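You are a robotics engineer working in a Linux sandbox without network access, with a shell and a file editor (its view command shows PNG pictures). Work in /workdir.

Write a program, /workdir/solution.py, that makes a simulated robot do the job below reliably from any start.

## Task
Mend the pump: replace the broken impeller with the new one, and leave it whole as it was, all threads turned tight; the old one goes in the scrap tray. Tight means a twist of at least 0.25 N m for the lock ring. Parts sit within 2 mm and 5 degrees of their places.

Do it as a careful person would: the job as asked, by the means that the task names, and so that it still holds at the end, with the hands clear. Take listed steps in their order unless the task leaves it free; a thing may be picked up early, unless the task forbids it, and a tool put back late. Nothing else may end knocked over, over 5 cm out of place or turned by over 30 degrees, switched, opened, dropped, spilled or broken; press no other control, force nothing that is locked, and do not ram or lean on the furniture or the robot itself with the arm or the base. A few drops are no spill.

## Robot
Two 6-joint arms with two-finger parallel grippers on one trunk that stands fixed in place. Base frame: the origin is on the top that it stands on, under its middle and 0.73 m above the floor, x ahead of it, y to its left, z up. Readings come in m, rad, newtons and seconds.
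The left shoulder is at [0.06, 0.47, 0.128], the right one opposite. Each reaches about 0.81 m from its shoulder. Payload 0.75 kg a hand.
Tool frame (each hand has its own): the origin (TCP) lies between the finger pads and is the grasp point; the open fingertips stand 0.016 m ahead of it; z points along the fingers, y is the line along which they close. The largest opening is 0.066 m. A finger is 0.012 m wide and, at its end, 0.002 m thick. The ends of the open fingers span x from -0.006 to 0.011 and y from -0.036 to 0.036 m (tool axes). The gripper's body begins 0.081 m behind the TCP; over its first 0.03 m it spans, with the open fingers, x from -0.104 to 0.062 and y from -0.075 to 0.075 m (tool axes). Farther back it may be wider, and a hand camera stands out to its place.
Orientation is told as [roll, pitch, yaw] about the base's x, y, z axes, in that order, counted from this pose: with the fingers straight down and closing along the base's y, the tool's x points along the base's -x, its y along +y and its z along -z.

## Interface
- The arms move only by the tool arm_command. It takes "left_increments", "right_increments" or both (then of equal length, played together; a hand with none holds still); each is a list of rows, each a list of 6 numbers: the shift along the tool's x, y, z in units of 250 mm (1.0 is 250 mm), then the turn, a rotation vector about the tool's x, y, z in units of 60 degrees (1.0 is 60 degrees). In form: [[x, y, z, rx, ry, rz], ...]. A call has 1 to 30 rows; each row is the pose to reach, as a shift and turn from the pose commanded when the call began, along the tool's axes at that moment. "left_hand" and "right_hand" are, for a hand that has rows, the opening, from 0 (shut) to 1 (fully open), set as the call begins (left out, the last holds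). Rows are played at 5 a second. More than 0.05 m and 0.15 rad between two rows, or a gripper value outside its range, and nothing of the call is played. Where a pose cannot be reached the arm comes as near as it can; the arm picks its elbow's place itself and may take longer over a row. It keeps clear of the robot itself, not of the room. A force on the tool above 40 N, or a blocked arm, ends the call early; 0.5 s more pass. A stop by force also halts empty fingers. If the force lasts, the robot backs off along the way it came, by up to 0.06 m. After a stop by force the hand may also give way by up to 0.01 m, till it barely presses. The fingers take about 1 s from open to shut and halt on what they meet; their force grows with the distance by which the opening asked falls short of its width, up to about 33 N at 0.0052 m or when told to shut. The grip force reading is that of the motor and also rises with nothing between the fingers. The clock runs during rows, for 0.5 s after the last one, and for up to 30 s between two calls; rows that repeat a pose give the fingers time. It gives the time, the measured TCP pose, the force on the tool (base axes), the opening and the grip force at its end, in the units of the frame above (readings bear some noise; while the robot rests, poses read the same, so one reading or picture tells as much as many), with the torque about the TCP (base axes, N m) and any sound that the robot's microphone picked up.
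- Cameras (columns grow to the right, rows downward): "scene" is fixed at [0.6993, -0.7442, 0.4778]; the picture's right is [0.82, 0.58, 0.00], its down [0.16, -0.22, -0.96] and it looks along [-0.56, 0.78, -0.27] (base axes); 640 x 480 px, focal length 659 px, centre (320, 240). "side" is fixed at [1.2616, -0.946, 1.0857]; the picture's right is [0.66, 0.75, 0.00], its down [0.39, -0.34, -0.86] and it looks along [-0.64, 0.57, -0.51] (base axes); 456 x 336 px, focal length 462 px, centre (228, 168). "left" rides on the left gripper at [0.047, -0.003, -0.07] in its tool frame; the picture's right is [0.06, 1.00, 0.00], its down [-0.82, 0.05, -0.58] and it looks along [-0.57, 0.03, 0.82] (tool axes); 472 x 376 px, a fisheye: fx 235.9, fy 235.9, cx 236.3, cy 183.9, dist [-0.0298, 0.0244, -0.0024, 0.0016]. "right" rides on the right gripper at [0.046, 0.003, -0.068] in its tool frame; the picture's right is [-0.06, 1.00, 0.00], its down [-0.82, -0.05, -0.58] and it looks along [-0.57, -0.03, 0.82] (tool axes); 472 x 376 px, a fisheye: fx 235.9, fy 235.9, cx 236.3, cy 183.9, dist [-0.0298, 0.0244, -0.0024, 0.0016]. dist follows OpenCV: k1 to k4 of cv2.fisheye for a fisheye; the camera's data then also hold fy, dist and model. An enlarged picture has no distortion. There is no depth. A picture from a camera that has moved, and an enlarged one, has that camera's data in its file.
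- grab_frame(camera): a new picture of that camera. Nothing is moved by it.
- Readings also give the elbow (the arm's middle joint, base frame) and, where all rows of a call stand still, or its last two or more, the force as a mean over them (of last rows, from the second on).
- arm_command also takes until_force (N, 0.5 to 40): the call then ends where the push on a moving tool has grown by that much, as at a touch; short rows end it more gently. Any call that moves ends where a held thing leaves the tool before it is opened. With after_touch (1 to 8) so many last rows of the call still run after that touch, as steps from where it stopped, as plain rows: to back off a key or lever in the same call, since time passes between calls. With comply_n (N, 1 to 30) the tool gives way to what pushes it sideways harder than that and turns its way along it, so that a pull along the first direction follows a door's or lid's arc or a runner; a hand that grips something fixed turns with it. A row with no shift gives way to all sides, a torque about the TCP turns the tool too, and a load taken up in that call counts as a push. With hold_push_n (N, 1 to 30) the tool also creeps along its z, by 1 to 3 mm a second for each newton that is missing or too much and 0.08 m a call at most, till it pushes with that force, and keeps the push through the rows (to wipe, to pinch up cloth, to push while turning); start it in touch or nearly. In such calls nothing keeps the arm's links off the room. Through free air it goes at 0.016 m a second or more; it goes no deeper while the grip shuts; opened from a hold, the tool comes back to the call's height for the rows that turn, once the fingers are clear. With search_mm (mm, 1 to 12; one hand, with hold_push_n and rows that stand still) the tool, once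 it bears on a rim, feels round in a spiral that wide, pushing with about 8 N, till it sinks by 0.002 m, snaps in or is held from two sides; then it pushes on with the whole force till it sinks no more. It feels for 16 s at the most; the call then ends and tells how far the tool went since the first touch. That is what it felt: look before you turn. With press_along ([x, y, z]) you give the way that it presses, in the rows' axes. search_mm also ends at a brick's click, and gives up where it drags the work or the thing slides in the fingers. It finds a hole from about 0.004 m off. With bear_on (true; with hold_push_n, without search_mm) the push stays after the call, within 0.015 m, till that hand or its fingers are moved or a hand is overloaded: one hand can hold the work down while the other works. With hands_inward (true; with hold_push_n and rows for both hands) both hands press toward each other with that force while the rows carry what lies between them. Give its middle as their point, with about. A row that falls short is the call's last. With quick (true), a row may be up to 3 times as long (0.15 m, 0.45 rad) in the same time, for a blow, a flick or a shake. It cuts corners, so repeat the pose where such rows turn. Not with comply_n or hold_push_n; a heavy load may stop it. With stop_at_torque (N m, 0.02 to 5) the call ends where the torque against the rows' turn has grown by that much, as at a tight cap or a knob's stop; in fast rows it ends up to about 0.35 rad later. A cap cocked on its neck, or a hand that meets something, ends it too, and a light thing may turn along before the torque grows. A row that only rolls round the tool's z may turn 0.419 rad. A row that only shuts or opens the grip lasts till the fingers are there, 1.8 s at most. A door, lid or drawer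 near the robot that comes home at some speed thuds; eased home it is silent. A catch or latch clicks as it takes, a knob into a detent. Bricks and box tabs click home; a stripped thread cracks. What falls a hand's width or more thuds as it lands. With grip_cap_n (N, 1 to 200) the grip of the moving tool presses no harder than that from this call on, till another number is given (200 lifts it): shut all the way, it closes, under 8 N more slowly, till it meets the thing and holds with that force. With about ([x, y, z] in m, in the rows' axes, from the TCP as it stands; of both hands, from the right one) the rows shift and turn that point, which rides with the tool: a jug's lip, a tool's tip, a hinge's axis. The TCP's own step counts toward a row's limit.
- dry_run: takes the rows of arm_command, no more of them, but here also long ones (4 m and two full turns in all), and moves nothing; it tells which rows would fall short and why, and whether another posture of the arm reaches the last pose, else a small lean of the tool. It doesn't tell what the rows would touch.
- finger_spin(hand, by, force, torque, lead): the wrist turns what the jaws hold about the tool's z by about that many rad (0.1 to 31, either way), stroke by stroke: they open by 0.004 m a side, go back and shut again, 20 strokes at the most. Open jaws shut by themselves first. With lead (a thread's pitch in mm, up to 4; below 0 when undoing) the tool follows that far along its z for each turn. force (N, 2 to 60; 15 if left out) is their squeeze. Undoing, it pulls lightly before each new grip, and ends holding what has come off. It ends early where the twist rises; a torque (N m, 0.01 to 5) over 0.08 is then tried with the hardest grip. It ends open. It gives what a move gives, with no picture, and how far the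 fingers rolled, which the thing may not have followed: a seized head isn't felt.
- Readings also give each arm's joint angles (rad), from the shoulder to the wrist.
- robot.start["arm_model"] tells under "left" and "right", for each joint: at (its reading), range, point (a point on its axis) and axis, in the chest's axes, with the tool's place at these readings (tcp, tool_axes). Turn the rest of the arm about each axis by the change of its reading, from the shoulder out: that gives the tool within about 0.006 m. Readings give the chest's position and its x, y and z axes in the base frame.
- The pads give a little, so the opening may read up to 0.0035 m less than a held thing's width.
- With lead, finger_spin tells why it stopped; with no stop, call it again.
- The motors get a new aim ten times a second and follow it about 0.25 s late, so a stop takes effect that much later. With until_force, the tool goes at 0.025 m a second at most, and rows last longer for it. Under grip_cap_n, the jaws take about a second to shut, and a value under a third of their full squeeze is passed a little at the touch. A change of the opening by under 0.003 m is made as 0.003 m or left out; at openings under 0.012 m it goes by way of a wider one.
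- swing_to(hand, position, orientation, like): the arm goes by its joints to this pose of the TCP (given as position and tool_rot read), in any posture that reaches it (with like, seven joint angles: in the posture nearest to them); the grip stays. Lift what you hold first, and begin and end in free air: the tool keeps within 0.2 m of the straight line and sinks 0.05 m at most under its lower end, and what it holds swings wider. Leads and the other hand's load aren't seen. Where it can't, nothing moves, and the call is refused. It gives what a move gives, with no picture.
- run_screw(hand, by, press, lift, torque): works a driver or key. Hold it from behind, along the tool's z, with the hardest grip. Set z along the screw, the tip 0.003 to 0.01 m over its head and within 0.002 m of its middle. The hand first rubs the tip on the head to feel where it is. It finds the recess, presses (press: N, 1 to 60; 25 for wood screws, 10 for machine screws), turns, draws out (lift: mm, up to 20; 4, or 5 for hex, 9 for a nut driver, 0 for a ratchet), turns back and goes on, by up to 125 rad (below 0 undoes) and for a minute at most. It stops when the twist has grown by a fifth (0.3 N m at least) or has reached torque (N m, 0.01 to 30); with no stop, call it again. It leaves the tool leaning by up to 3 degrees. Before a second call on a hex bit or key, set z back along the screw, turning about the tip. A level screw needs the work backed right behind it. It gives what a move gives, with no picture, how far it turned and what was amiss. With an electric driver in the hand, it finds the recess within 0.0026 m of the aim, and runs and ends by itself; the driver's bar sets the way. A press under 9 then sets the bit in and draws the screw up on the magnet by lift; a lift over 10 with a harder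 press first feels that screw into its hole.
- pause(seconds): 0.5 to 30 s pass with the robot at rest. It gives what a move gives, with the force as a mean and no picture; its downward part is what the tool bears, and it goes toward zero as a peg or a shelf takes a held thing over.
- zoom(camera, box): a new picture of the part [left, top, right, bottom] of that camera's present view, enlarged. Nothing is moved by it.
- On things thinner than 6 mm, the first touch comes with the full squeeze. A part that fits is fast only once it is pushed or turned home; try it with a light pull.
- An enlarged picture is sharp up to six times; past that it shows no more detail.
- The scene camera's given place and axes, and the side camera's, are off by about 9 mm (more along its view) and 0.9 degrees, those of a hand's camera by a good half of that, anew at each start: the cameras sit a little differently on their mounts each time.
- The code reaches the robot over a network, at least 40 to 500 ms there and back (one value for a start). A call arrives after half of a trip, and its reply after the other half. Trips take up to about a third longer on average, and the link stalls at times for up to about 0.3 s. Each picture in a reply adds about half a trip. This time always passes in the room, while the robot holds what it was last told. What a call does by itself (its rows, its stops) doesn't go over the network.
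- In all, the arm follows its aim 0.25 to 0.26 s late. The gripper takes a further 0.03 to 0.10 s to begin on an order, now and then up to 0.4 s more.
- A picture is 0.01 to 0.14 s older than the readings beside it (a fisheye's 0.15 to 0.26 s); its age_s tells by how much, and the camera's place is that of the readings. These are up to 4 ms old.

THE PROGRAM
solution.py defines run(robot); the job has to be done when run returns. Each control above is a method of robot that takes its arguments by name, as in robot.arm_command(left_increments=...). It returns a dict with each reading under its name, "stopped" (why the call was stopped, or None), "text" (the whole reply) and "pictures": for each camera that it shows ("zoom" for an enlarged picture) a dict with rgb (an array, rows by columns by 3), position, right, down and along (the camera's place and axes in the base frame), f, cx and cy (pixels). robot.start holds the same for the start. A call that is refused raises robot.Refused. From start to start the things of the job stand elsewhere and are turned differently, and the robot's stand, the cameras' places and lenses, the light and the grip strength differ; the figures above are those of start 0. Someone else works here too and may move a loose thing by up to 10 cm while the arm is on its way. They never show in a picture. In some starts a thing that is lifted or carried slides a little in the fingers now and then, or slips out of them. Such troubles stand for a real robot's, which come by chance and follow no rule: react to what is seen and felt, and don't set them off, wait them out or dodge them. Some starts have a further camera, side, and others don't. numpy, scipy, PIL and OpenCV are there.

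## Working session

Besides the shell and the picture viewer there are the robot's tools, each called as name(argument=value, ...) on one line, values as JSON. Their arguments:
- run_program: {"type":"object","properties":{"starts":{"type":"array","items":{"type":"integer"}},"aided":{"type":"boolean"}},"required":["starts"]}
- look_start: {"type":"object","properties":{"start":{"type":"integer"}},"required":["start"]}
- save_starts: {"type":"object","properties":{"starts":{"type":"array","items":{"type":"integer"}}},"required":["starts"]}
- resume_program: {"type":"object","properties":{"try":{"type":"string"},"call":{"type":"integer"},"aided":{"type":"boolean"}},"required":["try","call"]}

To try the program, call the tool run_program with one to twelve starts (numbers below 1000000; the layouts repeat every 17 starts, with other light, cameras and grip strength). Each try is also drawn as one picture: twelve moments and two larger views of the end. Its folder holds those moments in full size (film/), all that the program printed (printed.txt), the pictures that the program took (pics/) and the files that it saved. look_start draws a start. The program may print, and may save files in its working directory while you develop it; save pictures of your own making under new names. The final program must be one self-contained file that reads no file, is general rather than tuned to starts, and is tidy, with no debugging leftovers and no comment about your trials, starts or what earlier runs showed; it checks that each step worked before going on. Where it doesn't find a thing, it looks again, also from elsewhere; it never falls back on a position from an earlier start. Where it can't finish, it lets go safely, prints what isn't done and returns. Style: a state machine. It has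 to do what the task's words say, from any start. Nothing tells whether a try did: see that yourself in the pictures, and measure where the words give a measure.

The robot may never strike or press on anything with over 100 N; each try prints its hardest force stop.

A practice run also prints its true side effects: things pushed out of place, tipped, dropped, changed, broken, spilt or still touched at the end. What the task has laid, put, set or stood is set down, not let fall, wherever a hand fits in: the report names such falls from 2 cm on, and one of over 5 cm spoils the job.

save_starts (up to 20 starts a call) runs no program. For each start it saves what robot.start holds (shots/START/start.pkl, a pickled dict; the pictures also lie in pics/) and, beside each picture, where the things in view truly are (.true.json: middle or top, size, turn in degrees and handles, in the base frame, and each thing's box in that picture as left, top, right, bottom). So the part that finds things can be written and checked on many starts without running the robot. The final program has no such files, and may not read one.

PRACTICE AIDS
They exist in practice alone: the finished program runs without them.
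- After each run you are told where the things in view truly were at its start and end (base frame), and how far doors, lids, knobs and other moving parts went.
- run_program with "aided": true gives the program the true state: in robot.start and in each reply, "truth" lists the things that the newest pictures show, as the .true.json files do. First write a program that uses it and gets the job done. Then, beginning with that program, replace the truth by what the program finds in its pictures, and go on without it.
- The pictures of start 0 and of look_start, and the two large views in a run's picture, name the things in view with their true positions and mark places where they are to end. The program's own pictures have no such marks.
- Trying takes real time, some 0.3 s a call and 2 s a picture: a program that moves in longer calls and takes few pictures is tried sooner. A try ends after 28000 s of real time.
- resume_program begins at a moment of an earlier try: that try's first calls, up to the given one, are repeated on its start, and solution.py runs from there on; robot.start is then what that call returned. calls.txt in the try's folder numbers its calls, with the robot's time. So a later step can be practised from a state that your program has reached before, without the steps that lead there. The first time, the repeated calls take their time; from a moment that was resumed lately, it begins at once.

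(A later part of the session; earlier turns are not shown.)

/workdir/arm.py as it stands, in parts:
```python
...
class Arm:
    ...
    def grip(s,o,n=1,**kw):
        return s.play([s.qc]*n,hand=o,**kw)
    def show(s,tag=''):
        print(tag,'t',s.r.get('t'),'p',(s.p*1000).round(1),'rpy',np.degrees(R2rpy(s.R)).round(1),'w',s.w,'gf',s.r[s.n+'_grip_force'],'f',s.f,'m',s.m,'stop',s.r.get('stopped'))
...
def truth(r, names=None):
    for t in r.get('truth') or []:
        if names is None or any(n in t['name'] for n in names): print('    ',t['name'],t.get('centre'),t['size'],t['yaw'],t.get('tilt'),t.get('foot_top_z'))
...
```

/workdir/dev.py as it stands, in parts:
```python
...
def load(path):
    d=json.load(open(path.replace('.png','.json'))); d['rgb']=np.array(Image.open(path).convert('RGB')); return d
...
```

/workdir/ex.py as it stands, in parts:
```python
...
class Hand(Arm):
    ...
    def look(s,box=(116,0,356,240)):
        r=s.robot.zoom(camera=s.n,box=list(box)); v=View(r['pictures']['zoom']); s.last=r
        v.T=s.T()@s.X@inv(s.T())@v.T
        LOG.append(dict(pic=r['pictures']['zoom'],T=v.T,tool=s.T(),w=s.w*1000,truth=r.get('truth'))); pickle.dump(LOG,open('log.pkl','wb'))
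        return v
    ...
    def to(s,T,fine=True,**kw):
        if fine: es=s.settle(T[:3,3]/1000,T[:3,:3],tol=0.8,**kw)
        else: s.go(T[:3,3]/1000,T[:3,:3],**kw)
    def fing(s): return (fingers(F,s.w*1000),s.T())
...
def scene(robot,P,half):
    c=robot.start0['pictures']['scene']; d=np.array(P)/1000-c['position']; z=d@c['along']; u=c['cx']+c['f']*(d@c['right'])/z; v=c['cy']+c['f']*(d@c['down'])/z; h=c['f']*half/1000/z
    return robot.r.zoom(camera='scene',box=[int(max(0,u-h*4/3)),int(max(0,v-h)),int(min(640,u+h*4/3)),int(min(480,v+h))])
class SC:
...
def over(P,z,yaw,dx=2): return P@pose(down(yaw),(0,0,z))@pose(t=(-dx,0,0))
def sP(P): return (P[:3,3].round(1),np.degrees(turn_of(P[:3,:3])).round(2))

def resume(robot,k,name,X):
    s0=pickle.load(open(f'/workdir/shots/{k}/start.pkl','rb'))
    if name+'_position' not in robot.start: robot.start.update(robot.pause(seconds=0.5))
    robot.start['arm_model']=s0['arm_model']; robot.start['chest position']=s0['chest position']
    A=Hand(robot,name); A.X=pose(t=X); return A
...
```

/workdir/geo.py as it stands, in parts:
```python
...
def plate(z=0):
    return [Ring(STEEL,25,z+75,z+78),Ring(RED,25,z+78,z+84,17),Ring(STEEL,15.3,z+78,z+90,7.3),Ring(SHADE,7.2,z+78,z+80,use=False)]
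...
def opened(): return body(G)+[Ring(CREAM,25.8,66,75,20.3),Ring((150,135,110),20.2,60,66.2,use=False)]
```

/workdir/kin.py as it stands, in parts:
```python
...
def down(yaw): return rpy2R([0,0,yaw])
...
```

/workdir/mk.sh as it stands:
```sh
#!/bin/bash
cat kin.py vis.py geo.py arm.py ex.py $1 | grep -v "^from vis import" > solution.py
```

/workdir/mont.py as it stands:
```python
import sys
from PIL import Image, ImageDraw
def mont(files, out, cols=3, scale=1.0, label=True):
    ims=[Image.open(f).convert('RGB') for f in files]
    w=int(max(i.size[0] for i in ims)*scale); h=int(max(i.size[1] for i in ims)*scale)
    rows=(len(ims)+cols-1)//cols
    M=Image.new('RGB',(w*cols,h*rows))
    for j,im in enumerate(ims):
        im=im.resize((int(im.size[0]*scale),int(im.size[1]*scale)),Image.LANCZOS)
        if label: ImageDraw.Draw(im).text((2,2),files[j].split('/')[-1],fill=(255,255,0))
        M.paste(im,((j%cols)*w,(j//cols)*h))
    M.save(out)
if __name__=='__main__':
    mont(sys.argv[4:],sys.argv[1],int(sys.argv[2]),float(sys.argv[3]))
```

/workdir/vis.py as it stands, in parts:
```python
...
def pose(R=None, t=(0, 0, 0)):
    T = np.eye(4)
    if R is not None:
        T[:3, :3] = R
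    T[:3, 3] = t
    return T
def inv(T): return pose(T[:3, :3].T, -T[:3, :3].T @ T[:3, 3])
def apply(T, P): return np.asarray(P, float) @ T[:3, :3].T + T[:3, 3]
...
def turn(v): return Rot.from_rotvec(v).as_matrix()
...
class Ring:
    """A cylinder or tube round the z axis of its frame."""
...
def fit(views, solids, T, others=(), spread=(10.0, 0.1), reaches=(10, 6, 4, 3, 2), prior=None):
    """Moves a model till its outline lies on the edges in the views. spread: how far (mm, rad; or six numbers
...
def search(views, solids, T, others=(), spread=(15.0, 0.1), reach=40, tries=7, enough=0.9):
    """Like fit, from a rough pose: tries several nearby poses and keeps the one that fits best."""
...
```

View /tmp/a.png

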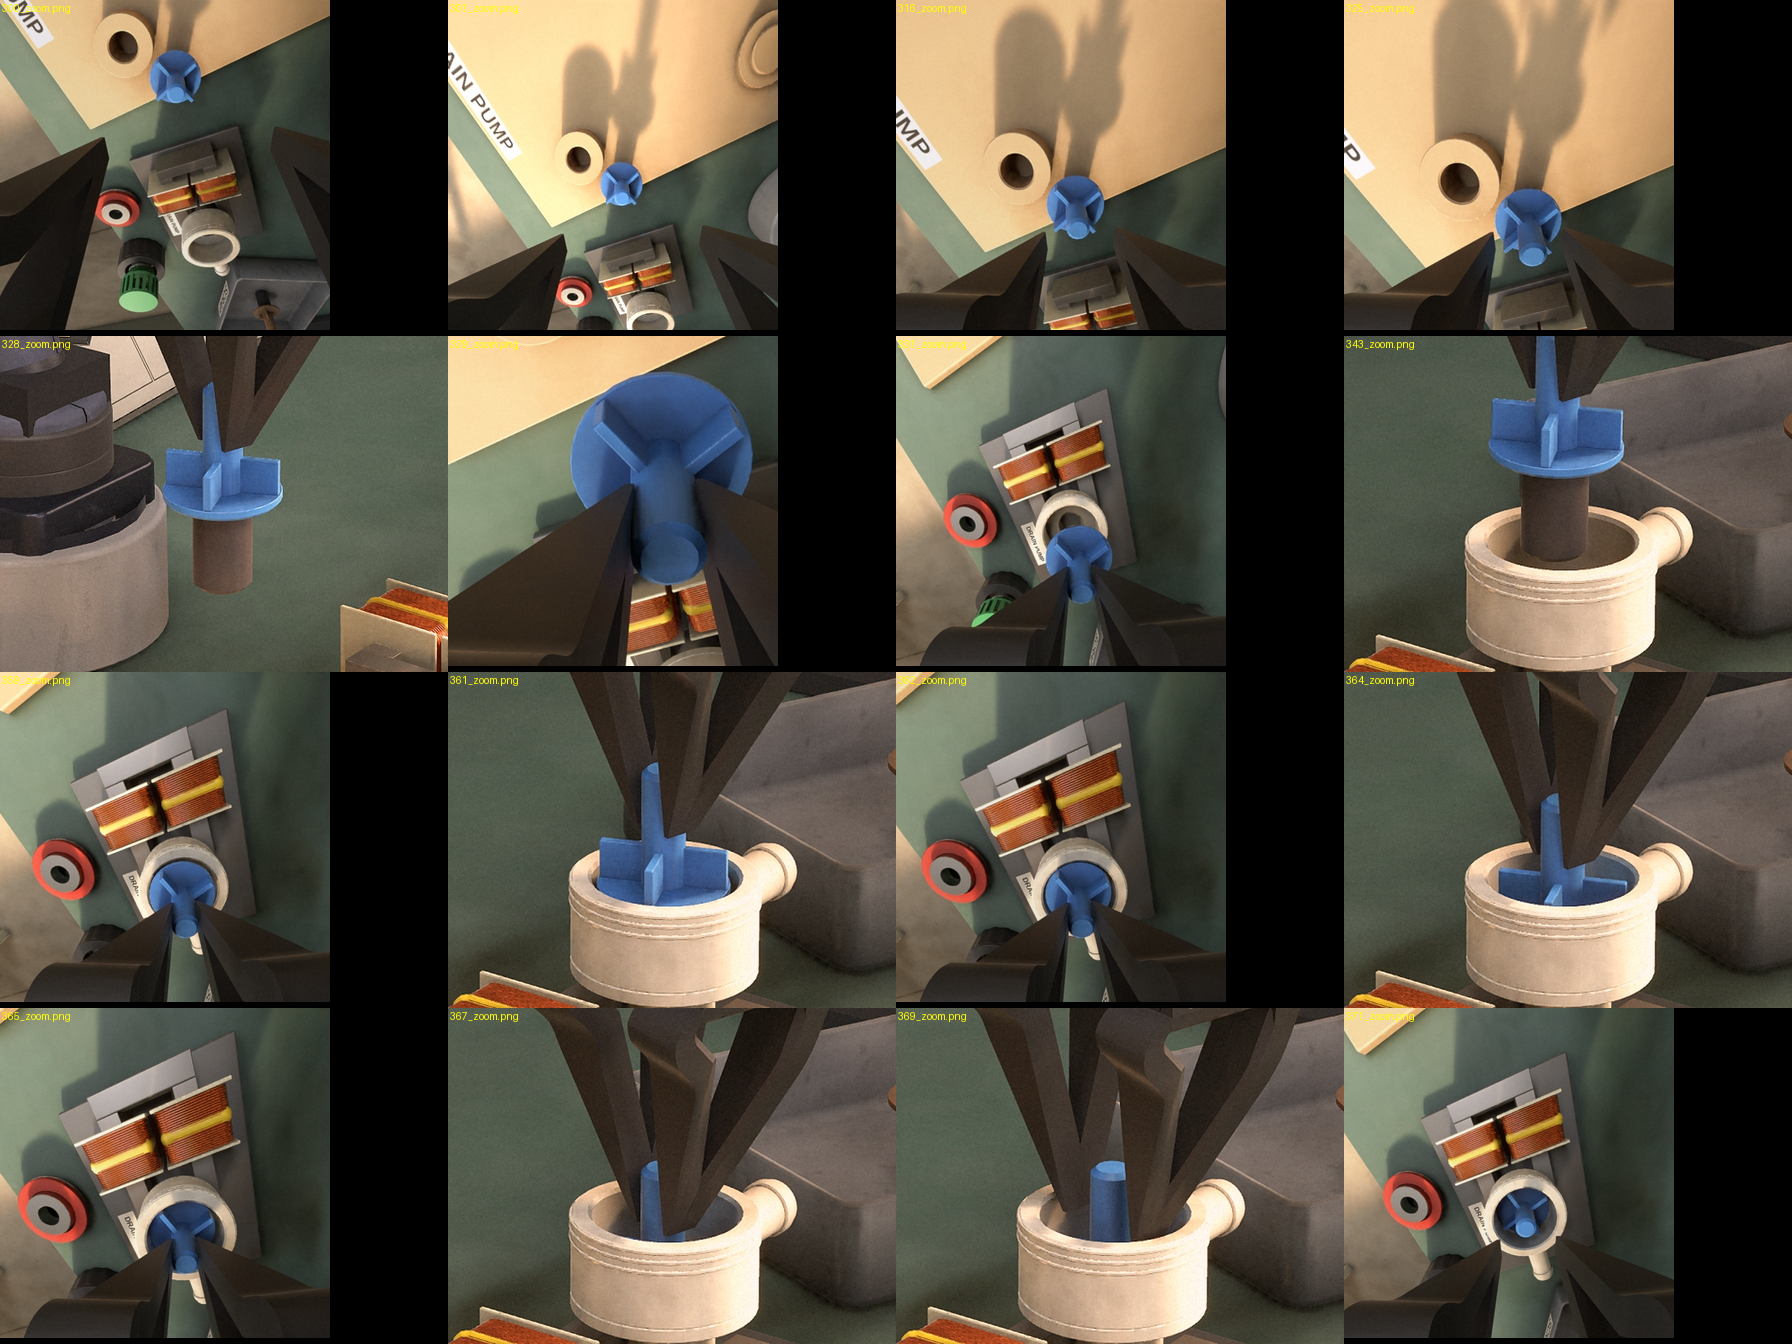

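```bash
cd /workdir
cat > e15.py <<'E'
def run(robot):
    A=resume(robot,0,'left',(3.8,0.3,-10)); sc=SC(robot,0); yaw=-1.28
    P=pose(turn(np.radians([-0.3,-1.8,-1.7])),(189.4,46,-1.6))
    Q=P@pose(t=(93,-22,0)); S=plate(-70)
    A.to(over(Q,150,yaw,3),fine=False)
    for z in (80,55):
        A.to(over(Q,z,yaw,3),step=0.01); Q,sh=search([A.look()],S,Q,[A.fing()],spread=(5,0.01),tries=1); print(z,sP(Q),sh)
    A.to(over(Q,25,yaw,3),step=0.004,fine=False); A.to(over(Q,31.5,yaw,3),step=0.003); Q,sh=fit([A.look()],S,Q,[A.fing()],spread=(5,0.01)); print(sP(Q),sh,(inv(Q)@A.T()@[3,0,16,1]).round(1))
    scene(sc,(278,25,20),35)
    A.grip(0,n=3); A.show('grip'); H=inv(A.T())@Q
    A.to(over(Q,140,yaw,3),step=0.006,fine=False); truth(scene(sc,(278,25,120),50),['plate'])
    N,sh=fit([A.look((166,100,306,240))],S,A.T()@H,[A.fing()],spread=(2,0.08)); H=inv(A.T())@N; print('held',sP(H@pose(down(0))),sP(N),sh)
    A.to(over(P,140,yaw,3),step=0.015,fine=False)
    for z in (100,92,82,76,70):
        P,sh=fit([A.look()],opened(),P,[A.fing(),(S,A.T()@H)],spread=(5,0.03)); print(z,sP(P),sh)
        T=over(P,z+30,yaw,3); want=apply(P,[0,0,z]); T[:3,3]+=want-(T@H)[:3,3]
        A.to(T,step=0.003,fine=z>85); A.show(z); print('  foot',(inv(P)@A.T()@H)[:3,3].round(1))
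        truth(scene(sc,(185,50,85),45),['plate','body'])
    A.grip(0.65,n=2); truth(scene(sc,(185,50,85),45),['plate','seal','body'])
    A.to(over(P,150,yaw,3),step=0.005,fine=False); A.look(); A.grip(1)
    Q=P@pose(t=(100,70,0))
    S=[Ring(BLACK,30,0,30,19.8),Ring(GREEN,15.5,30,42),Ring(GREEN,22,42,68)]
    for z in (130,100):
        A.to(over(Q,z,yaw,3),step=0.01); Q,sh=search([A.look()],S,Q,[A.fing()],spread=(5,0.01),tries=1); print(z,sP(Q),sh)
    A.to(over(Q,56,yaw,3),step=0.004,fine=False); A.to(over(Q,62,yaw,3),step=0.003); Q,sh=fit([A.look()],S,Q,[A.fing()],spread=(5,0.01)); print(sP(Q),sh,(inv(Q)@A.T()@[3,0,16,1]).round(1))
    A.grip(0,n=3); A.show('grip'); H=inv(A.T())@Q
    A.to(over(Q,195,yaw,3),step=0.006,fine=False); A.look(); truth(scene(sc,(288,118,150),60),['cover','ring','strainer'])
    A.to(over(P,195,yaw,3),step=0.015,fine=False)
    S=[Ring(BLACK,30,-21,9,19.8),Ring(GREEN,15.5,30,42),Ring(GREEN,22,42,68)]
    for z in (118,108,100,94,88,83):
        P,sh=fit([A.look()],opened()+plate(),P,[A.fing(),(S,A.T()@H)],spread=(5,0.03)); print(z,sP(P),sh)
        T=over(P,z+62,yaw,3); want=apply(P,[0,0,z]); T[:3,3]+=want-(T@H)[:3,3]
        A.to(T,step=0.003,fine=z>105); A.show(z); print('  foot',(inv(P)@A.T()@H)[:3,3].round(1))
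        truth(scene(sc,(185,50,105),55),['cover','ring'])
    A.grip(1,n=2); truth(scene(sc,(185,50,105),55)); A.look()
E
./mk.sh e15.py
```

```text
(no output)
```

resume_program(try="runs/018_start0", call=328, aided=true)

```text
start 0: the program ran to its end; ended at 425 s after 104 calls; force stops 0; side effects: none; picture: runs/019_start0/film.png
truly, at the start (base frame, m): new impeller middle [0.167, -0.095, 0.041], turned 113.0 degrees; pump cover middle [0.185, 0.05, 0.105], turned 90.0 degrees; slip ring middle [0.185, 0.05, 0.09], turned 90.0 degrees; lock ring middle [0.185, 0.05, 0.082], turned 90.0 degrees; inlet strainer middle [0.185, 0.05, 0.133], turned 90.0 degrees; scrap tray top [0.151, 0.262, 0.004], turned 66.0 degrees; scrap tray middle [0.151, 0.262, 0.018], turned 66.0 degrees; pump body middle [0.185, 0.05, 0.038], turned 90.0 degrees; pump parts board middle [0.13, -0.212, 0.019], turned 95.0 degrees
truly, at the end (base frame, m): new impeller middle [0.186, 0.049, 0.056], turned 111.0 degrees; wear plate middle [0.186, 0.05, 0.08], turned 98.0 degrees; sealing ring middle [0.186, 0.049, 0.081], turned 100.0 degrees; pump cover middle [0.187, 0.039, 0.109], turned 91.0 degrees; slip ring middle [0.187, 0.042, 0.094], turned 91.0 degrees; lock ring middle [0.188, 0.043, 0.091], turned -27.0 degrees; inlet strainer middle [0.188, 0.034, 0.136], turned 91.0 degrees; broken impeller middle [0.157, 0.259, 0.036], turned 93.0 degrees; scrap tray top [0.151, 0.262, 0.004], turned 66.0 degrees; pump body middle [0.186, 0.049, 0.038], turned 90.0 degrees; scrap tray middle [0.151, 0.262, 0.018], turned 66.0 degrees; pump parts board middle [0.13, -0.212, 0.019], turned 95.0 degrees; pump leaflet middle [-0.182, 0.064, 0.133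], turned 97.0 degrees
[ 0.15  0.1  -0.02] stop None
  foot [ 1.8 -2.6 95.3]
     sealing ring [0.186, 0.049, 0.081] [0.05, 0.05, 0.006] 100.0 0 [0.078, 0.084]
     pump cover [0.188, 0.04, 0.114] [0.05, 0.05, 0.042] 91.0 5 [0.091, 0.138]
     slip ring [0.189, 0.041, 0.1] [0.05, 0.049, 0.005] 91.0 5 [0.095, 0.105]
     lock ring [0.189, 0.041, 0.096] [0.06, 0.06, 0.03] -28.0 13 [0.071, 0.12]
88 (array([191.2,  46.2,  -3.9]), array([ 4.58, -1.48, -1.47])) 0.6589772701263428
88 t 420.4 p [190.5  28.9 148.1] rpy [  2.4   3.4 -74.9] w 0.0428 gf 32.6 f [ 1.9 -8.4 14.4] m [0.23 0.11 0.07] stop None
  foot [ 0.4 -2.7 89.8]
     sealing ring [0.186, 0.049, 0.081] [0.05, 0.05, 0.006] 100.0 0 [0.078, 0.084]
     pump cover [0.188, 0.04, 0.11] [0.05, 0.05, 0.042] 91.0 6 [0.086, 0.133]
     slip ring [0.188, 0.042, 0.095] [0.05, 0.049, 0.005] 91.0 6 [0.09, 0.101]
     lock ring [0.189, 0.041, 0.093] [0.06, 0.06, 0.03] -27.0 21 [0.064, 0.122]
83 (array([190.6,  46.2,  -3.8]), array([ 4.63, -1.35, -1.52])) 0.6488365530967712
83 t 422.4 p [189.6  30.  148. ] rpy [  2.7   3.1 -74.8] w 0.0428 gf 32.8 f [  3.3 -10.8  18.8] m [0.23 0.22 0.03] stop None
  foot [ 0.3 -1.8 89.5]
     sealing ring [0.186, 0.049, 0.081] [0.05, 0.05, 0.006] 100.0 0 [0.078, 0.084]
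     pump cover [0.188, 0.041, 0.11] [0.05, 0.05, 0.042] 91.0 6 [0.086, 0.133]
     slip ring [0.188, 0.042, 0.095] [0.05, 0.049, 0.005] 91.0 6 [0.09, 0.1]
     lock ring [0.188, 0.042, 0.093] [0.06, 0.06, 0.03] -27.0 20 [0.064, 0.121]
     new impeller [0.186, 0.049, 0.056] [0.036, 0.036, 0.064] 111.0 0 [0.024, 0.088]
     wear plate [0.186, 0.05, 0.08] [0.05, 0.05, 0.02] 98.0 0 [0.07, 0.09]
     sealing ring [0.186, 0.049, 0.081] [0.05, 0.05, 0.006] 100.0 0 [0.078, 0.084]
     pump cover [0.187, 0.039, 0.109] [0.05, 0.05, 0.042] 91.0 12 [0.082, 0.135]
     slip ring [0.187, 0.042, 0.094] [0.05, 0.049, 0.005] 91.0 12 [0.086, 0.103]
     lock ring [0.188, 0.043, 0.091] [0.06, 0.06, 0.03] -27.0 24 [0.06, 0.121]
     inlet strainer [0.188, 0.034, 0.136] [0.044, 0.044, 0.038] 91.0 12 [0.112, 0.16]
     broken impeller [0.157, 0.259, 0.036] [0.036, 0.036, 0.064] 93.0 0 [0.004, 0.068]
     scrap tray None [0.15, 0.12] 66.0 None None
     pump body [0.186, 0.049, 0.038] [0.15, 0.11, 0.075] 90.0 0 [0.0, 0.075]
     scrap tray [0.151, 0.262, 0.018] [0.16, 0.13, 0.035] 66.0 0 [0.0, 0.035]
     pump parts board [0.13, -0.212, 0.019] [0.26, 0.28, 0.038] 95.0 0 [0.0, 0.038]
     pump leaflet [-0.182, 0.064, 0.133] [0.42, 0.193, 0.265] 97.0 0 [0.0, 0.265]
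```

```bash
cd /workdir/runs/019_start0; head -48 printed.txt; tail -1 calls.txt; cd pics; ls *.png | tr '\n' ' '; F=$(ls *.png); set -- $F; python3 /workdir/mont.py /tmp/a.png 4 0.7 $3 $4 $6 ${10} ${12} ${16} ${17} ${22} $(ls *.png | tail -12) 
```

```text
80 (array([281.1,  22.2,  -3.6]), array([-0.2 , -1.79, -1.7 ])) 0.8081215023994446
55 (array([280.1,  21.9,  -4.4]), array([-0.15, -1.76, -1.7 ])) 0.7844387292861938
(array([280. ,  20.6,  -2. ]), array([-0.12, -1.8 , -1.7 ])) 0.6144503355026245 [ 0.9  0.6 15.   1. ]
grip t 351.0 p [280.5  18.7  29. ] rpy [  1.3  -1.  -75. ] w 0.0299 gf 32.6 f [ 2.5 -2.3 21.1] m [ 0.29 -0.27  0.  ] stop None
     wear plate [0.271, 0.026, 0.095] [0.05, 0.05, 0.02] 97.0 3 [0.083, 0.107]
held (array([ 2.1, -0.1, 30.2]), array([ -0.5 ,   0.78, -73.3 ])) (array([271.7,  22.8,  82.5]), array([ 3.05,  0.4 , -1.71])) 0.4637690782546997
100 (array([190.4,  46.5,  -2.1]), array([ 0.46, -1.62, -1.56])) 0.6506027579307556
100 t 364.1 p [187.7  44.8 127. ] rpy [  1.7   0.4 -74.9] w 0.0299 gf 33.2 f [ 1.3 -4.  -2.4] m [-0.14 -0.07 -0.02] stop None
  foot [ 0.3  1.5 99. ]
     wear plate [0.187, 0.052, 0.108] [0.05, 0.05, 0.02] 97.0 1 [0.098, 0.119]
     pump body [0.186, 0.049, 0.038] [0.15, 0.11, 0.075] 90.0 0 [0.0, 0.075]
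92 (array([190.1,  46.4,  -2.1]), array([ 0.55, -1.39, -1.54])) 0.6382449865341187
92 t 370.0 p [187.5  43.3 119.5] rpy [  1.9   0.1 -74.9] w 0.0299 gf 32.5 f [ 2.3 -6.9 -1.3] m [-0.16  0.01 -0.02] stop None
  foot [-0.1  0.1 91.5]
     wear plate [0.187, 0.05, 0.101] [0.05, 0.05, 0.02] 97.0 1 [0.09, 0.111]
     pump body [0.186, 0.049, 0.038] [0.15, 0.11, 0.075] 90.0 0 [0.0, 0.075]
82 (array([190.1,  46.4,  -2.3]), array([ 0.57, -1.38, -1.61])) 0.5942632555961609
82 t 371.9 p [189.1  42.1 111.4] rpy [  1.8  -0.2 -74.9] w 0.0299 gf 32.8 f [ 0.3 -1.4  2.4] m [ 0.14 -0.03 -0.01] stop None
  foot [ 1.4 -1.3 83.5]
     wear plate [0.188, 0.049, 0.092] [0.05, 0.05, 0.02] 98.0 1 [0.082, 0.103]
     pump body [0.186, 0.049, 0.038] [0.15, 0.11, 0.075] 90.0 0 [0.0, 0.075]
76 (array([189.8,  46.3,  -2. ]), array([ 0.45, -1.35, -1.73])) 0.6040756702423096
76 t 373.6 p [187.6  43.8 103.3] rpy [  1.2   0.  -75.3] w 0.0299 gf 32.9 f [-1.2 -2.4  4.3] m [ 0.17 -0.05  0.03] stop None
  foot [-0.4  0.1 75.1]
     wear plate [0.186, 0.05, 0.084] [0.05, 0.05, 0.02] 97.0 1 [0.074, 0.095]
     pump body [0.186, 0.049, 0.038] [0.15, 0.11, 0.075] 90.0 0 [0.0, 0.075]
70 (array([189.4,  46.1,  -1.8]), array([ 0.46, -1.41, -1.8 ])) 0.6194217205047607
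70 t 375.2 p [187.3  43.5 100.4] rpy [  1.6  -0.1 -75. ] w 0.0299 gf 33.0 f [ 0.7 -2.   2.2] m [ 0.09  0.06 -0.01] stop None
  foot [-0.1  0.  72.1]
     wear plate [0.186, 0.05, 0.081] [0.05, 0.05, 0.02] 98.0 1 [0.071, 0.091]
     pump body [0.186, 0.049, 0.038] [0.15, 0.11, 0.075] 90.0 0 [0.0, 0.075]
     wear plate [0.186, 0.05, 0.08] [0.05, 0.05, 0.02] 98.0 0 [0.07, 0.09]
     sealing ring [0.186, 0.049, 0.081] [0.05, 0.05, 0.006] 100.0 0 [0.078, 0.084]
     pump body [0.186, 0.049, 0.038] [0.15, 0.11, 0.075] 90.0 0 [0.0, 0.075]
130 (array([292.6, 115.9,  -1. ]), array([ 0.29, -1.22, -1.81])) 0.7060182690620422
100 (array([291. , 115.9,  -2.4]), array([ 0.12, -1.04, -1.81])) 0.7971445918083191
(array([290.3, 114.2,  -2.4]), array([ 0.04, -0.97, -1.81])) 0.7204947471618652 [ 1.1  1.7 46.2  1. ]
grip t 401.0 p [291.5 111.2  60.7] rpy [  1.4  -0.6 -75. ] w 0.0428 gf 33.1 f [ 2.5 -4.4 -0.9] m [ 0.13  0.02 -0.02] stop None
     sealing ring [0.186, 0.049, 0.081] [0.05, 0.05, 0.006] 100.0 0 [0.078, 0.084]
     pump cover [0.284, 0.12, 0.151] [0.05, 0.05, 0.042] 90.0 1 [0.129, 0.172]
     slip ring [0.284, 0.12, 0.136] [0.05, 0.049, 0.005] 90.0 1 [0.133, 0.139]
     lock ring [0.284, 0.12, 0.128] [0.06, 0.06, 0.03] -27.0 1 [0.112, 0.143]
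     inlet strainer [0.284, 0.12, 0.179] [0.044, 0.044, 0.038] 90.0 1 [0.159, 0.198]
118 (array([192.4,  46.6,  -3.1]), array([ 0.71, -1.36, -1.31])) 0.5417826175689697
118 t 412.1 p [191.2  41.4 177.7] rpy [  1.4   0.5 -74.5] w 0.0428 gf 32.6 f [ 0.6 -0.1  0.6] m [-0.12 -0.08 -0.03] stop None
  foot [ -0.    0.4 117.8]
     sealing ring [0.186, 0.049, 0.081] [0.05, 0.05, 0.006] 100.0 0 [0.078, 0.084]
     pump cover [0.189, 0.05, 0.139] [0.05, 0.05, 0.042] 91.0 2 [0.117, 0.161]
432 425.2 s zoom
384_zoom.png 391_zoom.png 400_zoom.png 401_zoom.png 404_zoom.png 405_zoom.png 407_zoom.png 414_zoom.png 415_zoom.png 423_zoom.png 424_zoom.png 426_zoom.png 427_zoom.png 429_zoom.png 430_zoom.png 432_zoom.png 434_zoom.png 436_zoom.png 443_zoom.png 450_zoom.png 455_zoom.png 459_zoom.png 460_zoom.png 462_zoom.png 465_zoom.png 466_zoom.png 469_zoom.png 470_zoom.png 472_zoom.png 473_zoom.png 475_zoom.png 476_zoom.png 478_zoom.png 479_zoom.png 481_zoom.png 483_zoom.png 484_zoom.png 
```

View /tmp/a.png

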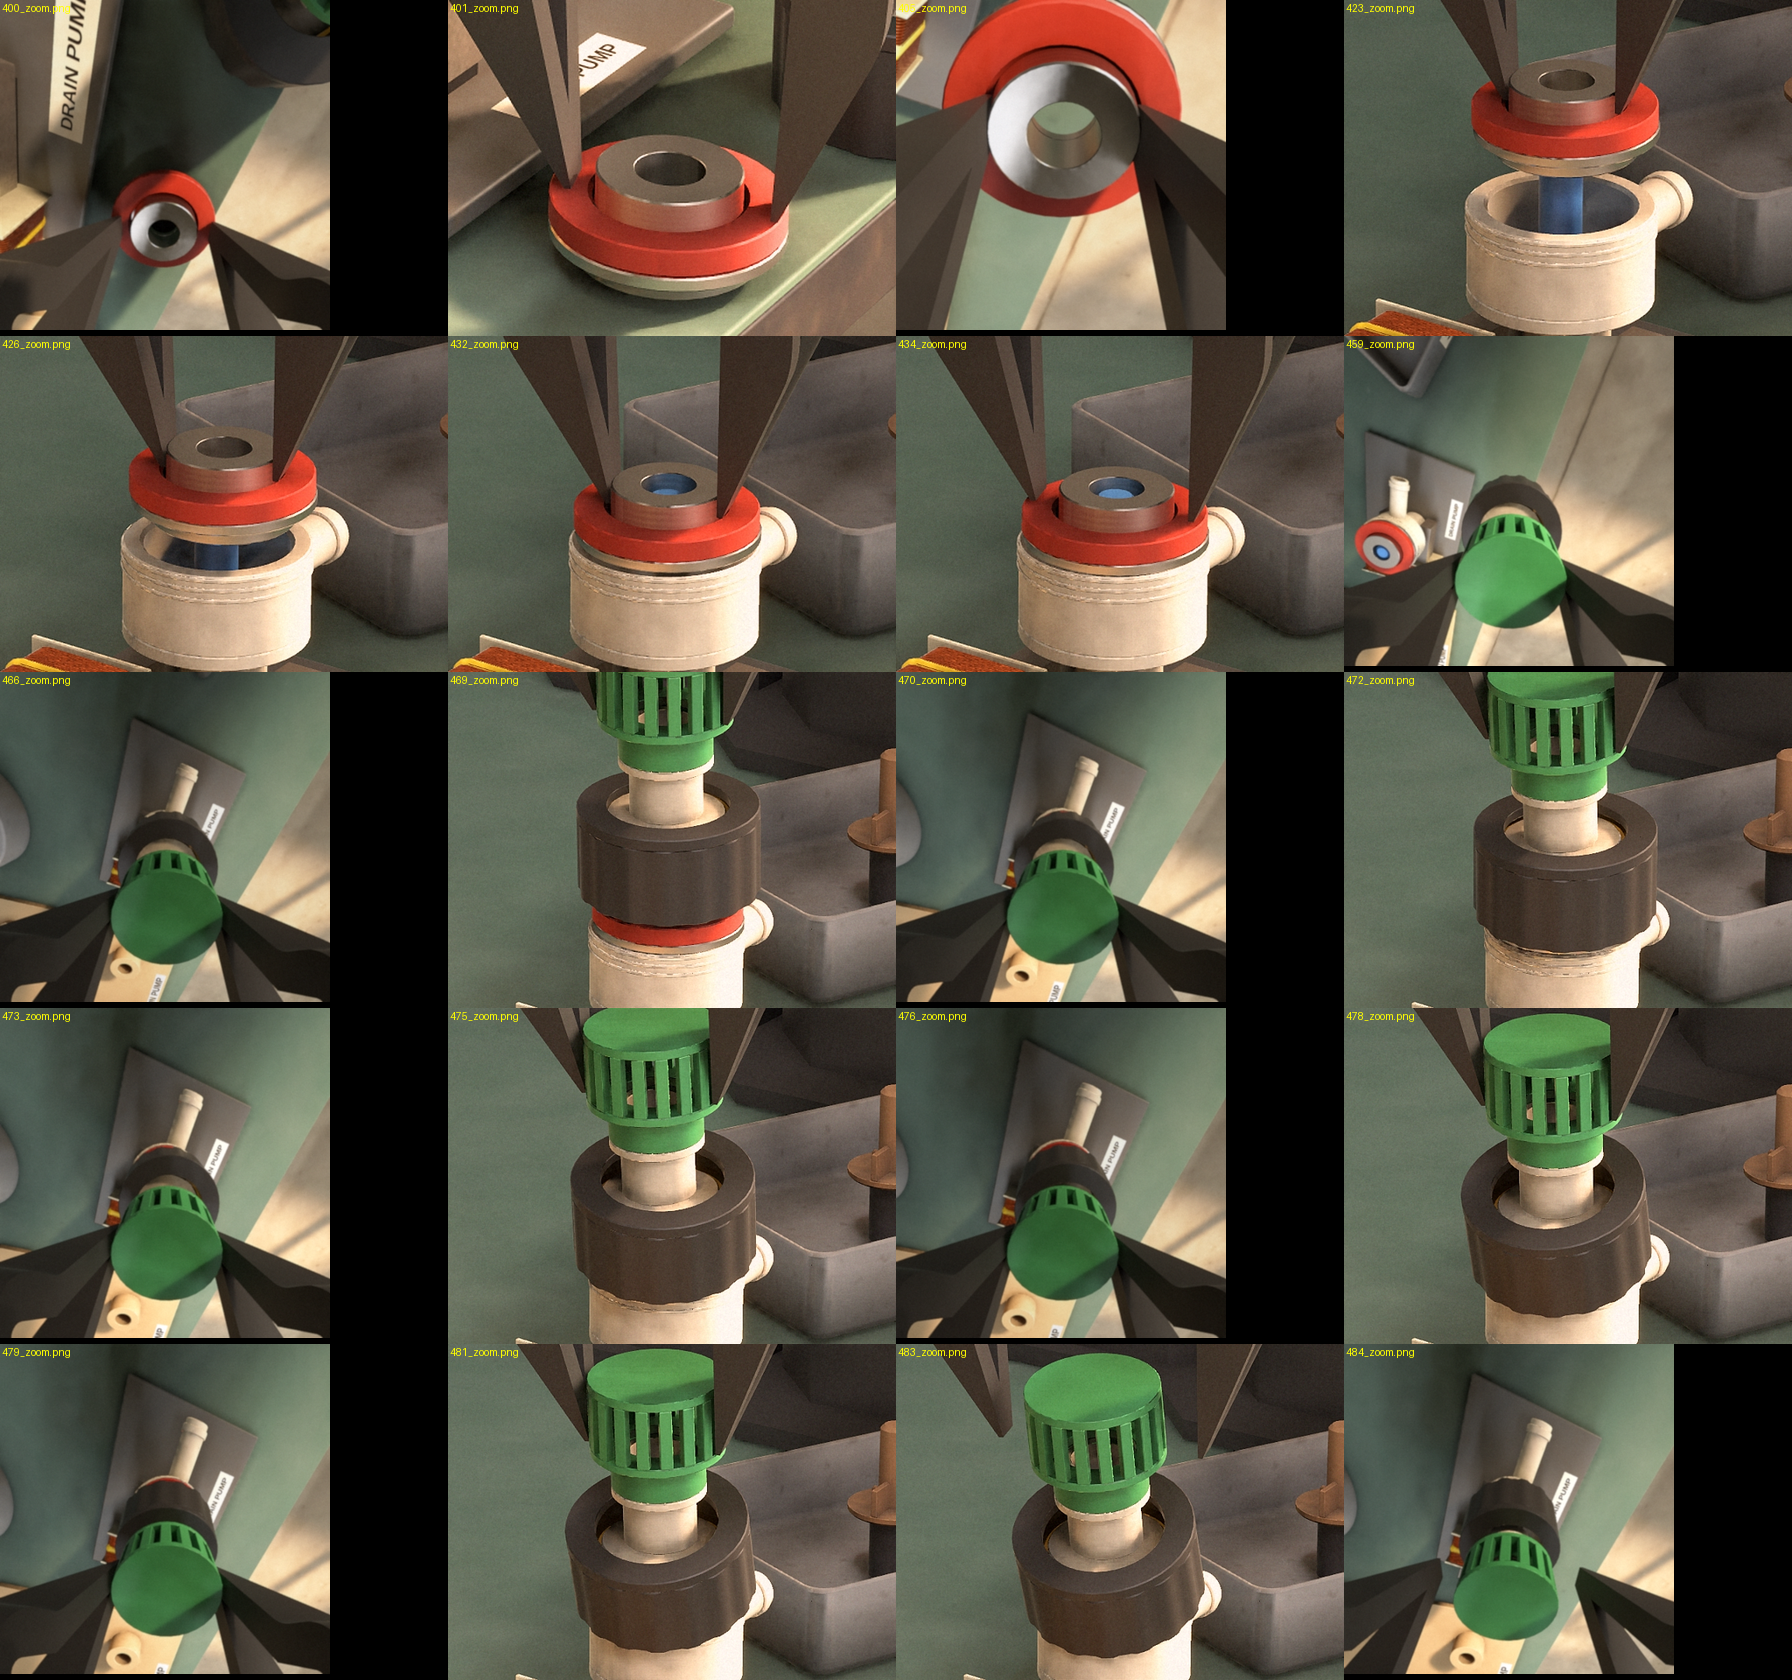

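```bash
cd /workdir
grep -n "" runs/019_start0/calls.txt | sed -n 74,92p; python3 -c "
import pickle,numpy as np
np.set_printoptions(suppress=True,precision=2)
for k in range(17):
    s=pickle.load(open(f'shots/{k}/start.pkl','rb')); c=s['pictures']['scene']; print(k,np.array(c['position']),np.array(c['along']),round(c['f']), 'side' in s['pictures'] and np.array(s['pictures']['side']['position']))
"
```

```text
74:74 83.6 s arm_command
75:75 84.8 s arm_command
76:76 84.9 s zoom
77:77 87.0 s arm_command
78:78 87.1 s zoom
79:79 88.6 s arm_command
80:80 91.2 s arm_command
81:81 92.5 s arm_command
82:82 92.6 s zoom
83:83 94.7 s arm_command
84:84 97.9 s arm_command
85:85 101.6 s arm_command
86:86 102.4 s arm_command
87:87 103.2 s arm_command
88:88 103.3 s zoom
89:89 104.4 s arm_command
90:90 105.2 s arm_command
91:91 106.0 s arm_command
92:92 106.8 s arm_command
0 [ 0.7  -0.74  0.48] [-0.56  0.78 -0.27] 659 [ 1.26 -0.95  1.09]
1 [ 0.35 -0.89  0.53] [-0.21  0.91 -0.36] 659 [ 0.69 -0.71  1.16]
2 [ 0.33 -0.9   0.54] [-0.24  0.91 -0.34] 659 [ 0.6  -1.26  1.28]
3 [ 0.74 -0.39  0.38] [-0.79  0.55 -0.26] 659 [0.12 0.57 0.79]
4 [ 0.81 -0.8   0.47] [-0.56  0.79 -0.24] 659 [0.42 0.49 0.85]
5 [ 0.53 -0.64  0.48] [-0.42  0.82 -0.38] 651 [ 0.44 -1.14  1.19]
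6 [0.41 0.77 0.52] [-0.3  -0.84 -0.45] 647 [ 0.52 -0.48  0.95]
7 [ 0.88 -0.86  0.51] [-0.6   0.75 -0.27] 659 [ 1.37 -1.2   1.38]
8 [ 0.75 -0.5   0.4 ] [-0.66  0.67 -0.33] 636 [ 0.52 -0.79  0.94]
9 [ 0.69 -0.52  0.47] [-0.63  0.67 -0.4 ] 659 [0.31 0.65 0.77]
10 [0.66 0.7  0.35] [-0.57 -0.79 -0.24] 659 [ 0.34 -0.98  0.79]
11 [ 0.91 -0.68  0.67] [-0.64  0.63 -0.45] 659 [-0.24 -0.4   0.73]
12 [ 0.4  -0.73  0.36] [-0.38  0.9  -0.22] 645 [-0.24 -0.42  0.79]
13 [ 0.72 -0.66  0.51] [-0.65  0.68 -0.33] 659 [ 0.88 -0.99  1.36]
14 [0.79 0.63 0.36] [-0.66 -0.71 -0.23] 659 [ 0.52 -0.73  1.24]
15 [-0.41 -0.76  0.49] [ 0.63  0.7  -0.33] 544 [0.56 0.52 0.9 ]
16 [ 0.68 -0.47  0.38] [-0.69  0.69 -0.22] 607 [ 1.07 -1.19  1.51]
```

```bash
cd /workdir && tail -36 runs/019_start0/calls.txt | tr '\n' ';'; sed -n 40,60p runs/019_start0/printed.txt
cat > e16.py <<'E'
def run(robot):
    A=resume(robot,0,'left',(3.8,0.3,-10)); sc=SC(robot,0); yaw=-1.28
    P=pose(turn(np.radians([0.0,-1.5,-1.7])),(189.6,46,-2))
    def tr(tag):
        r=robot.zoom(camera='scene',box=[300,250,400,350]); d={t['name']:t for t in r['truth']}
        print(tag,'f',A.f,'z',round(A.p[2]*1000,1),*[(k[:4],(np.array(d[k]['centre'])*1000-[186,49.3,0]).round(1).tolist(),d[k]['tilt']) for k in ('pump cover','lock ring') if k in d])
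    for dx,dy in ((0,0),(0,3),(0,-3),(3,0),(-3,0)):
        Pq=P@pose(t=(dx,dy,0))
        A.to(over(Pq,185,yaw,2),step=0.005,fine=False); A.to(over(Pq,176,yaw,2),step=0.004); tr(f'{dx},{dy} above')
        A.to(over(Pq,155,yaw,2),step=0.002,fine=False); tr('   mid')
        A.to(over(Pq,146,yaw,2),step=0.002,fine=False); tr('   down')
E
./mk.sh e16.py
```

```text
397 392.3 s arm_command;398 393.2 s arm_command;399 393.3 s zoom;400 396.5 s arm_command;401 397.5 s arm_command;402 398.3 s arm_command;403 399.1 s arm_command;404 399.3 s zoom;405 401.0 s arm_command;406 406.1 s arm_command;407 406.2 s zoom;408 406.4 s zoom;409 408.9 s arm_command;410 409.0 s zoom;411 411.2 s arm_command;412 412.1 s arm_command;413 412.2 s zoom;414 412.4 s zoom;415 414.2 s arm_command;416 415.0 s arm_command;417 415.1 s zoom;418 415.3 s zoom;419 416.9 s arm_command;420 417.1 s zoom;421 417.2 s zoom;422 418.7 s arm_command;423 418.8 s zoom;424 418.9 s zoom;425 420.4 s arm_command;426 420.6 s zoom;427 420.8 s zoom;428 422.4 s arm_command;429 422.5 s zoom;430 424.9 s arm_command;431 425.0 s zoom;432 425.2 s zoom;     pump cover [0.284, 0.12, 0.151] [0.05, 0.05, 0.042] 90.0 1 [0.129, 0.172]
     slip ring [0.284, 0.12, 0.136] [0.05, 0.049, 0.005] 90.0 1 [0.133, 0.139]
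     lock ring [0.284, 0.12, 0.128] [0.06, 0.06, 0.03] -27.0 1 [0.112, 0.143]
     inlet strainer [0.284, 0.12, 0.179] [0.044, 0.044, 0.038] 90.0 1 [0.159, 0.198]
118 (array([192.4,  46.6,  -3.1]), array([ 0.71, -1.36, -1.31])) 0.5417826175689697
118 t 412.1 p [191.2  41.4 177.7] rpy [  1.4   0.5 -74.5] w 0.0428 gf 32.6 f [ 0.6 -0.1  0.6] m [-0.12 -0.08 -0.03] stop None
  foot [ -0.    0.4 117.8]
     sealing ring [0.186, 0.049, 0.081] [0.05, 0.05, 0.006] 100.0 0 [0.078, 0.084]
     pump cover [0.189, 0.05, 0.139] [0.05, 0.05, 0.042] 91.0 2 [0.117, 0.161]
     slip ring [0.189, 0.051, 0.124] [0.05, 0.049, 0.005] 91.0 2 [0.121, 0.128]
     lock ring [0.19, 0.051, 0.116] [0.06, 0.06, 0.03] -26.0 2 [0.1, 0.132]
108 (array([191.8,  45.1,  -4.5]), array([ 2.74, -1.37, -1.58])) 0.6640210747718811
108 t 415.0 p [189.9  34.2 166.7] rpy [  2.    2.3 -74.9] w 0.0428 gf 32.9 f [-2.8  9.7 -4.3] m [-0.16 -0.01 -0.02] stop None
  foot [ -0.6   0.4 108.5]
     sealing ring [0.186, 0.049, 0.081] [0.05, 0.05, 0.006] 100.0 0 [0.078, 0.084]
     pump cover [0.188, 0.044, 0.128] [0.05, 0.05, 0.042] 91.0 3 [0.106, 0.151]
     slip ring [0.188, 0.045, 0.114] [0.05, 0.049, 0.005] 91.0 3 [0.11, 0.118]
     lock ring [0.189, 0.046, 0.105] [0.06, 0.06, 0.03] -26.0 3 [0.088, 0.123]
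100 (array([191.4,  46.5,  -4.1]), array([ 4.38, -1.4 , -1.56])) 0.7098255157470703
100 t 416.9 p [190.4  31.  158. ] rpy [  2.6   3.8 -74.8] w 0.0428 gf 32.8 f [-2.   9.4 -3.4] m [-0.17  0.02 -0.03] stop None
  foot [ 0.3  0.  99.8]
```

resume_program(try="runs/019_start0", call=409, aided=true)

```text
start 0: the program ran to its end; ended at 461 s after 48 calls; force stops 0; side effects: dp strainer is still touched; picture: runs/020_start0/film.png
truly, at the start (base frame, m): new impeller middle [0.167, -0.095, 0.041], turned 113.0 degrees; pump cover middle [0.185, 0.05, 0.105], turned 90.0 degrees; slip ring middle [0.185, 0.05, 0.09], turned 90.0 degrees; lock ring middle [0.185, 0.05, 0.082], turned 90.0 degrees; inlet strainer middle [0.185, 0.05, 0.133], turned 90.0 degrees; scrap tray top [0.151, 0.262, 0.004], turned 66.0 degrees; scrap tray middle [0.151, 0.262, 0.018], turned 66.0 degrees; pump body middle [0.185, 0.05, 0.038], turned 90.0 degrees; pump parts board middle [0.13, -0.212, 0.019], turned 95.0 degrees
truly, at the end (base frame, m): new impeller middle [0.186, 0.049, 0.056], turned 111.0 degrees; wear plate middle [0.186, 0.05, 0.08], turned 96.0 degrees; sealing ring middle [0.186, 0.049, 0.081], turned 99.0 degrees; pump cover middle [0.186, 0.049, 0.105], turned 93.0 degrees; slip ring middle [0.186, 0.049, 0.09], turned 94.0 degrees; lock ring middle [0.186, 0.05, 0.089], turned -27.0 degrees; inlet strainer middle [0.181, 0.05, 0.145], turned 93.0 degrees; broken impeller middle [0.157, 0.259, 0.036], turned 93.0 degrees; scrap tray top [0.151, 0.262, 0.004], turned 66.0 degrees; pump body middle [0.186, 0.05, 0.038], turned 90.0 degrees; scrap tray middle [0.151, 0.262, 0.018], turned 66.0 degrees; pump parts board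 middle [0.13, -0.212, 0.019], turned 95.0 degrees; pump leaflet middle [-0.182, 0.064, 0.133], turned 97.0 degrees
0,0 above f [ 2.2 -6.6 -0.8] z 173.2 ('pump', [-2.0, 2.7, 134.0], 1) ('lock', [-1.0, 3.7, 111.0], 1)
   mid f [ 1.2 -1.1  2.6] z 156.6 ('pump', [-1.0, 0.7, 118.0], 0) ('lock', [0.0, 0.7, 95.0], 0)
   down f [ 1.  -1.3  3.2] z 146.6 ('pump', [0.0, 1.7, 108.0], 0) ('lock', [0.0, 0.7, 89.0], 0)
0,3 above f [ 2.7 -9.6  1.1] z 173.8 ('pump', [0.0, 1.7, 105.0], 0) ('lock', [0.0, 0.7, 89.0], 0)
   mid f [-1.1 -1.1  2.8] z 159.2 ('pump', [0.0, 1.7, 105.0], 0) ('lock', [0.0, 0.7, 89.0], 0)
   down f [ 0.9 -1.  20.9] z 154.9 ('pump', [0.0, 0.7, 105.0], 2) ('lock', [0.0, 0.7, 89.0], 0)
0,-3 above f [-1.2  3.3 -1.4] z 174.0 ('pump', [0.0, 0.7, 105.0], 0) ('lock', [0.0, 0.7, 89.0], 0)
   mid f [ 0.5 -0.7  3. ] z 157.5 ('pump', [0.0, 0.7, 105.0], 0) ('lock', [0.0, 0.7, 89.0], 0)
   down f [ 1.4 -2.5  7.8] z 145.7 ('pump', [-1.0, 0.7, 105.0], 0) ('lock', [0.0, 0.7, 89.0], 0)
3,0 above f [  3.  -10.    1.8] z 173.6 ('pump', [0.0, 1.7, 105.0], 0) ('lock', [0.0, 0.7, 89.0], 0)
   mid f [ 0.7 -1.7  1.9] z 157.6 ('pump', [0.0, 1.7, 105.0], 0) ('lock', [0.0, 0.7, 89.0], 0)
   down f [ 0.2  0.8 19.7] z 156.2 ('pump', [0.0, -0.3, 105.0], 2) ('lock', [0.0, 0.7, 89.0], 0)
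-3,0 above f [-2.   3.8 -3.1] z 174.5 ('pump', [0.0, 0.7, 105.0], 0) ('lock', [0.0, 0.7, 89.0], 0)
   mid f [ 0.6 -2.9 18. ] z 156.1 ('pump', [0.0, -0.3, 105.0], 1) ('lock', [0.0, 0.7, 89.0], 0)
   down f [-2.3 -0.1 29. ] z 155.8 ('pump', [0.0, -0.3, 105.0], 0) ('lock', [0.0, 0.7, 89.0], 0)
```

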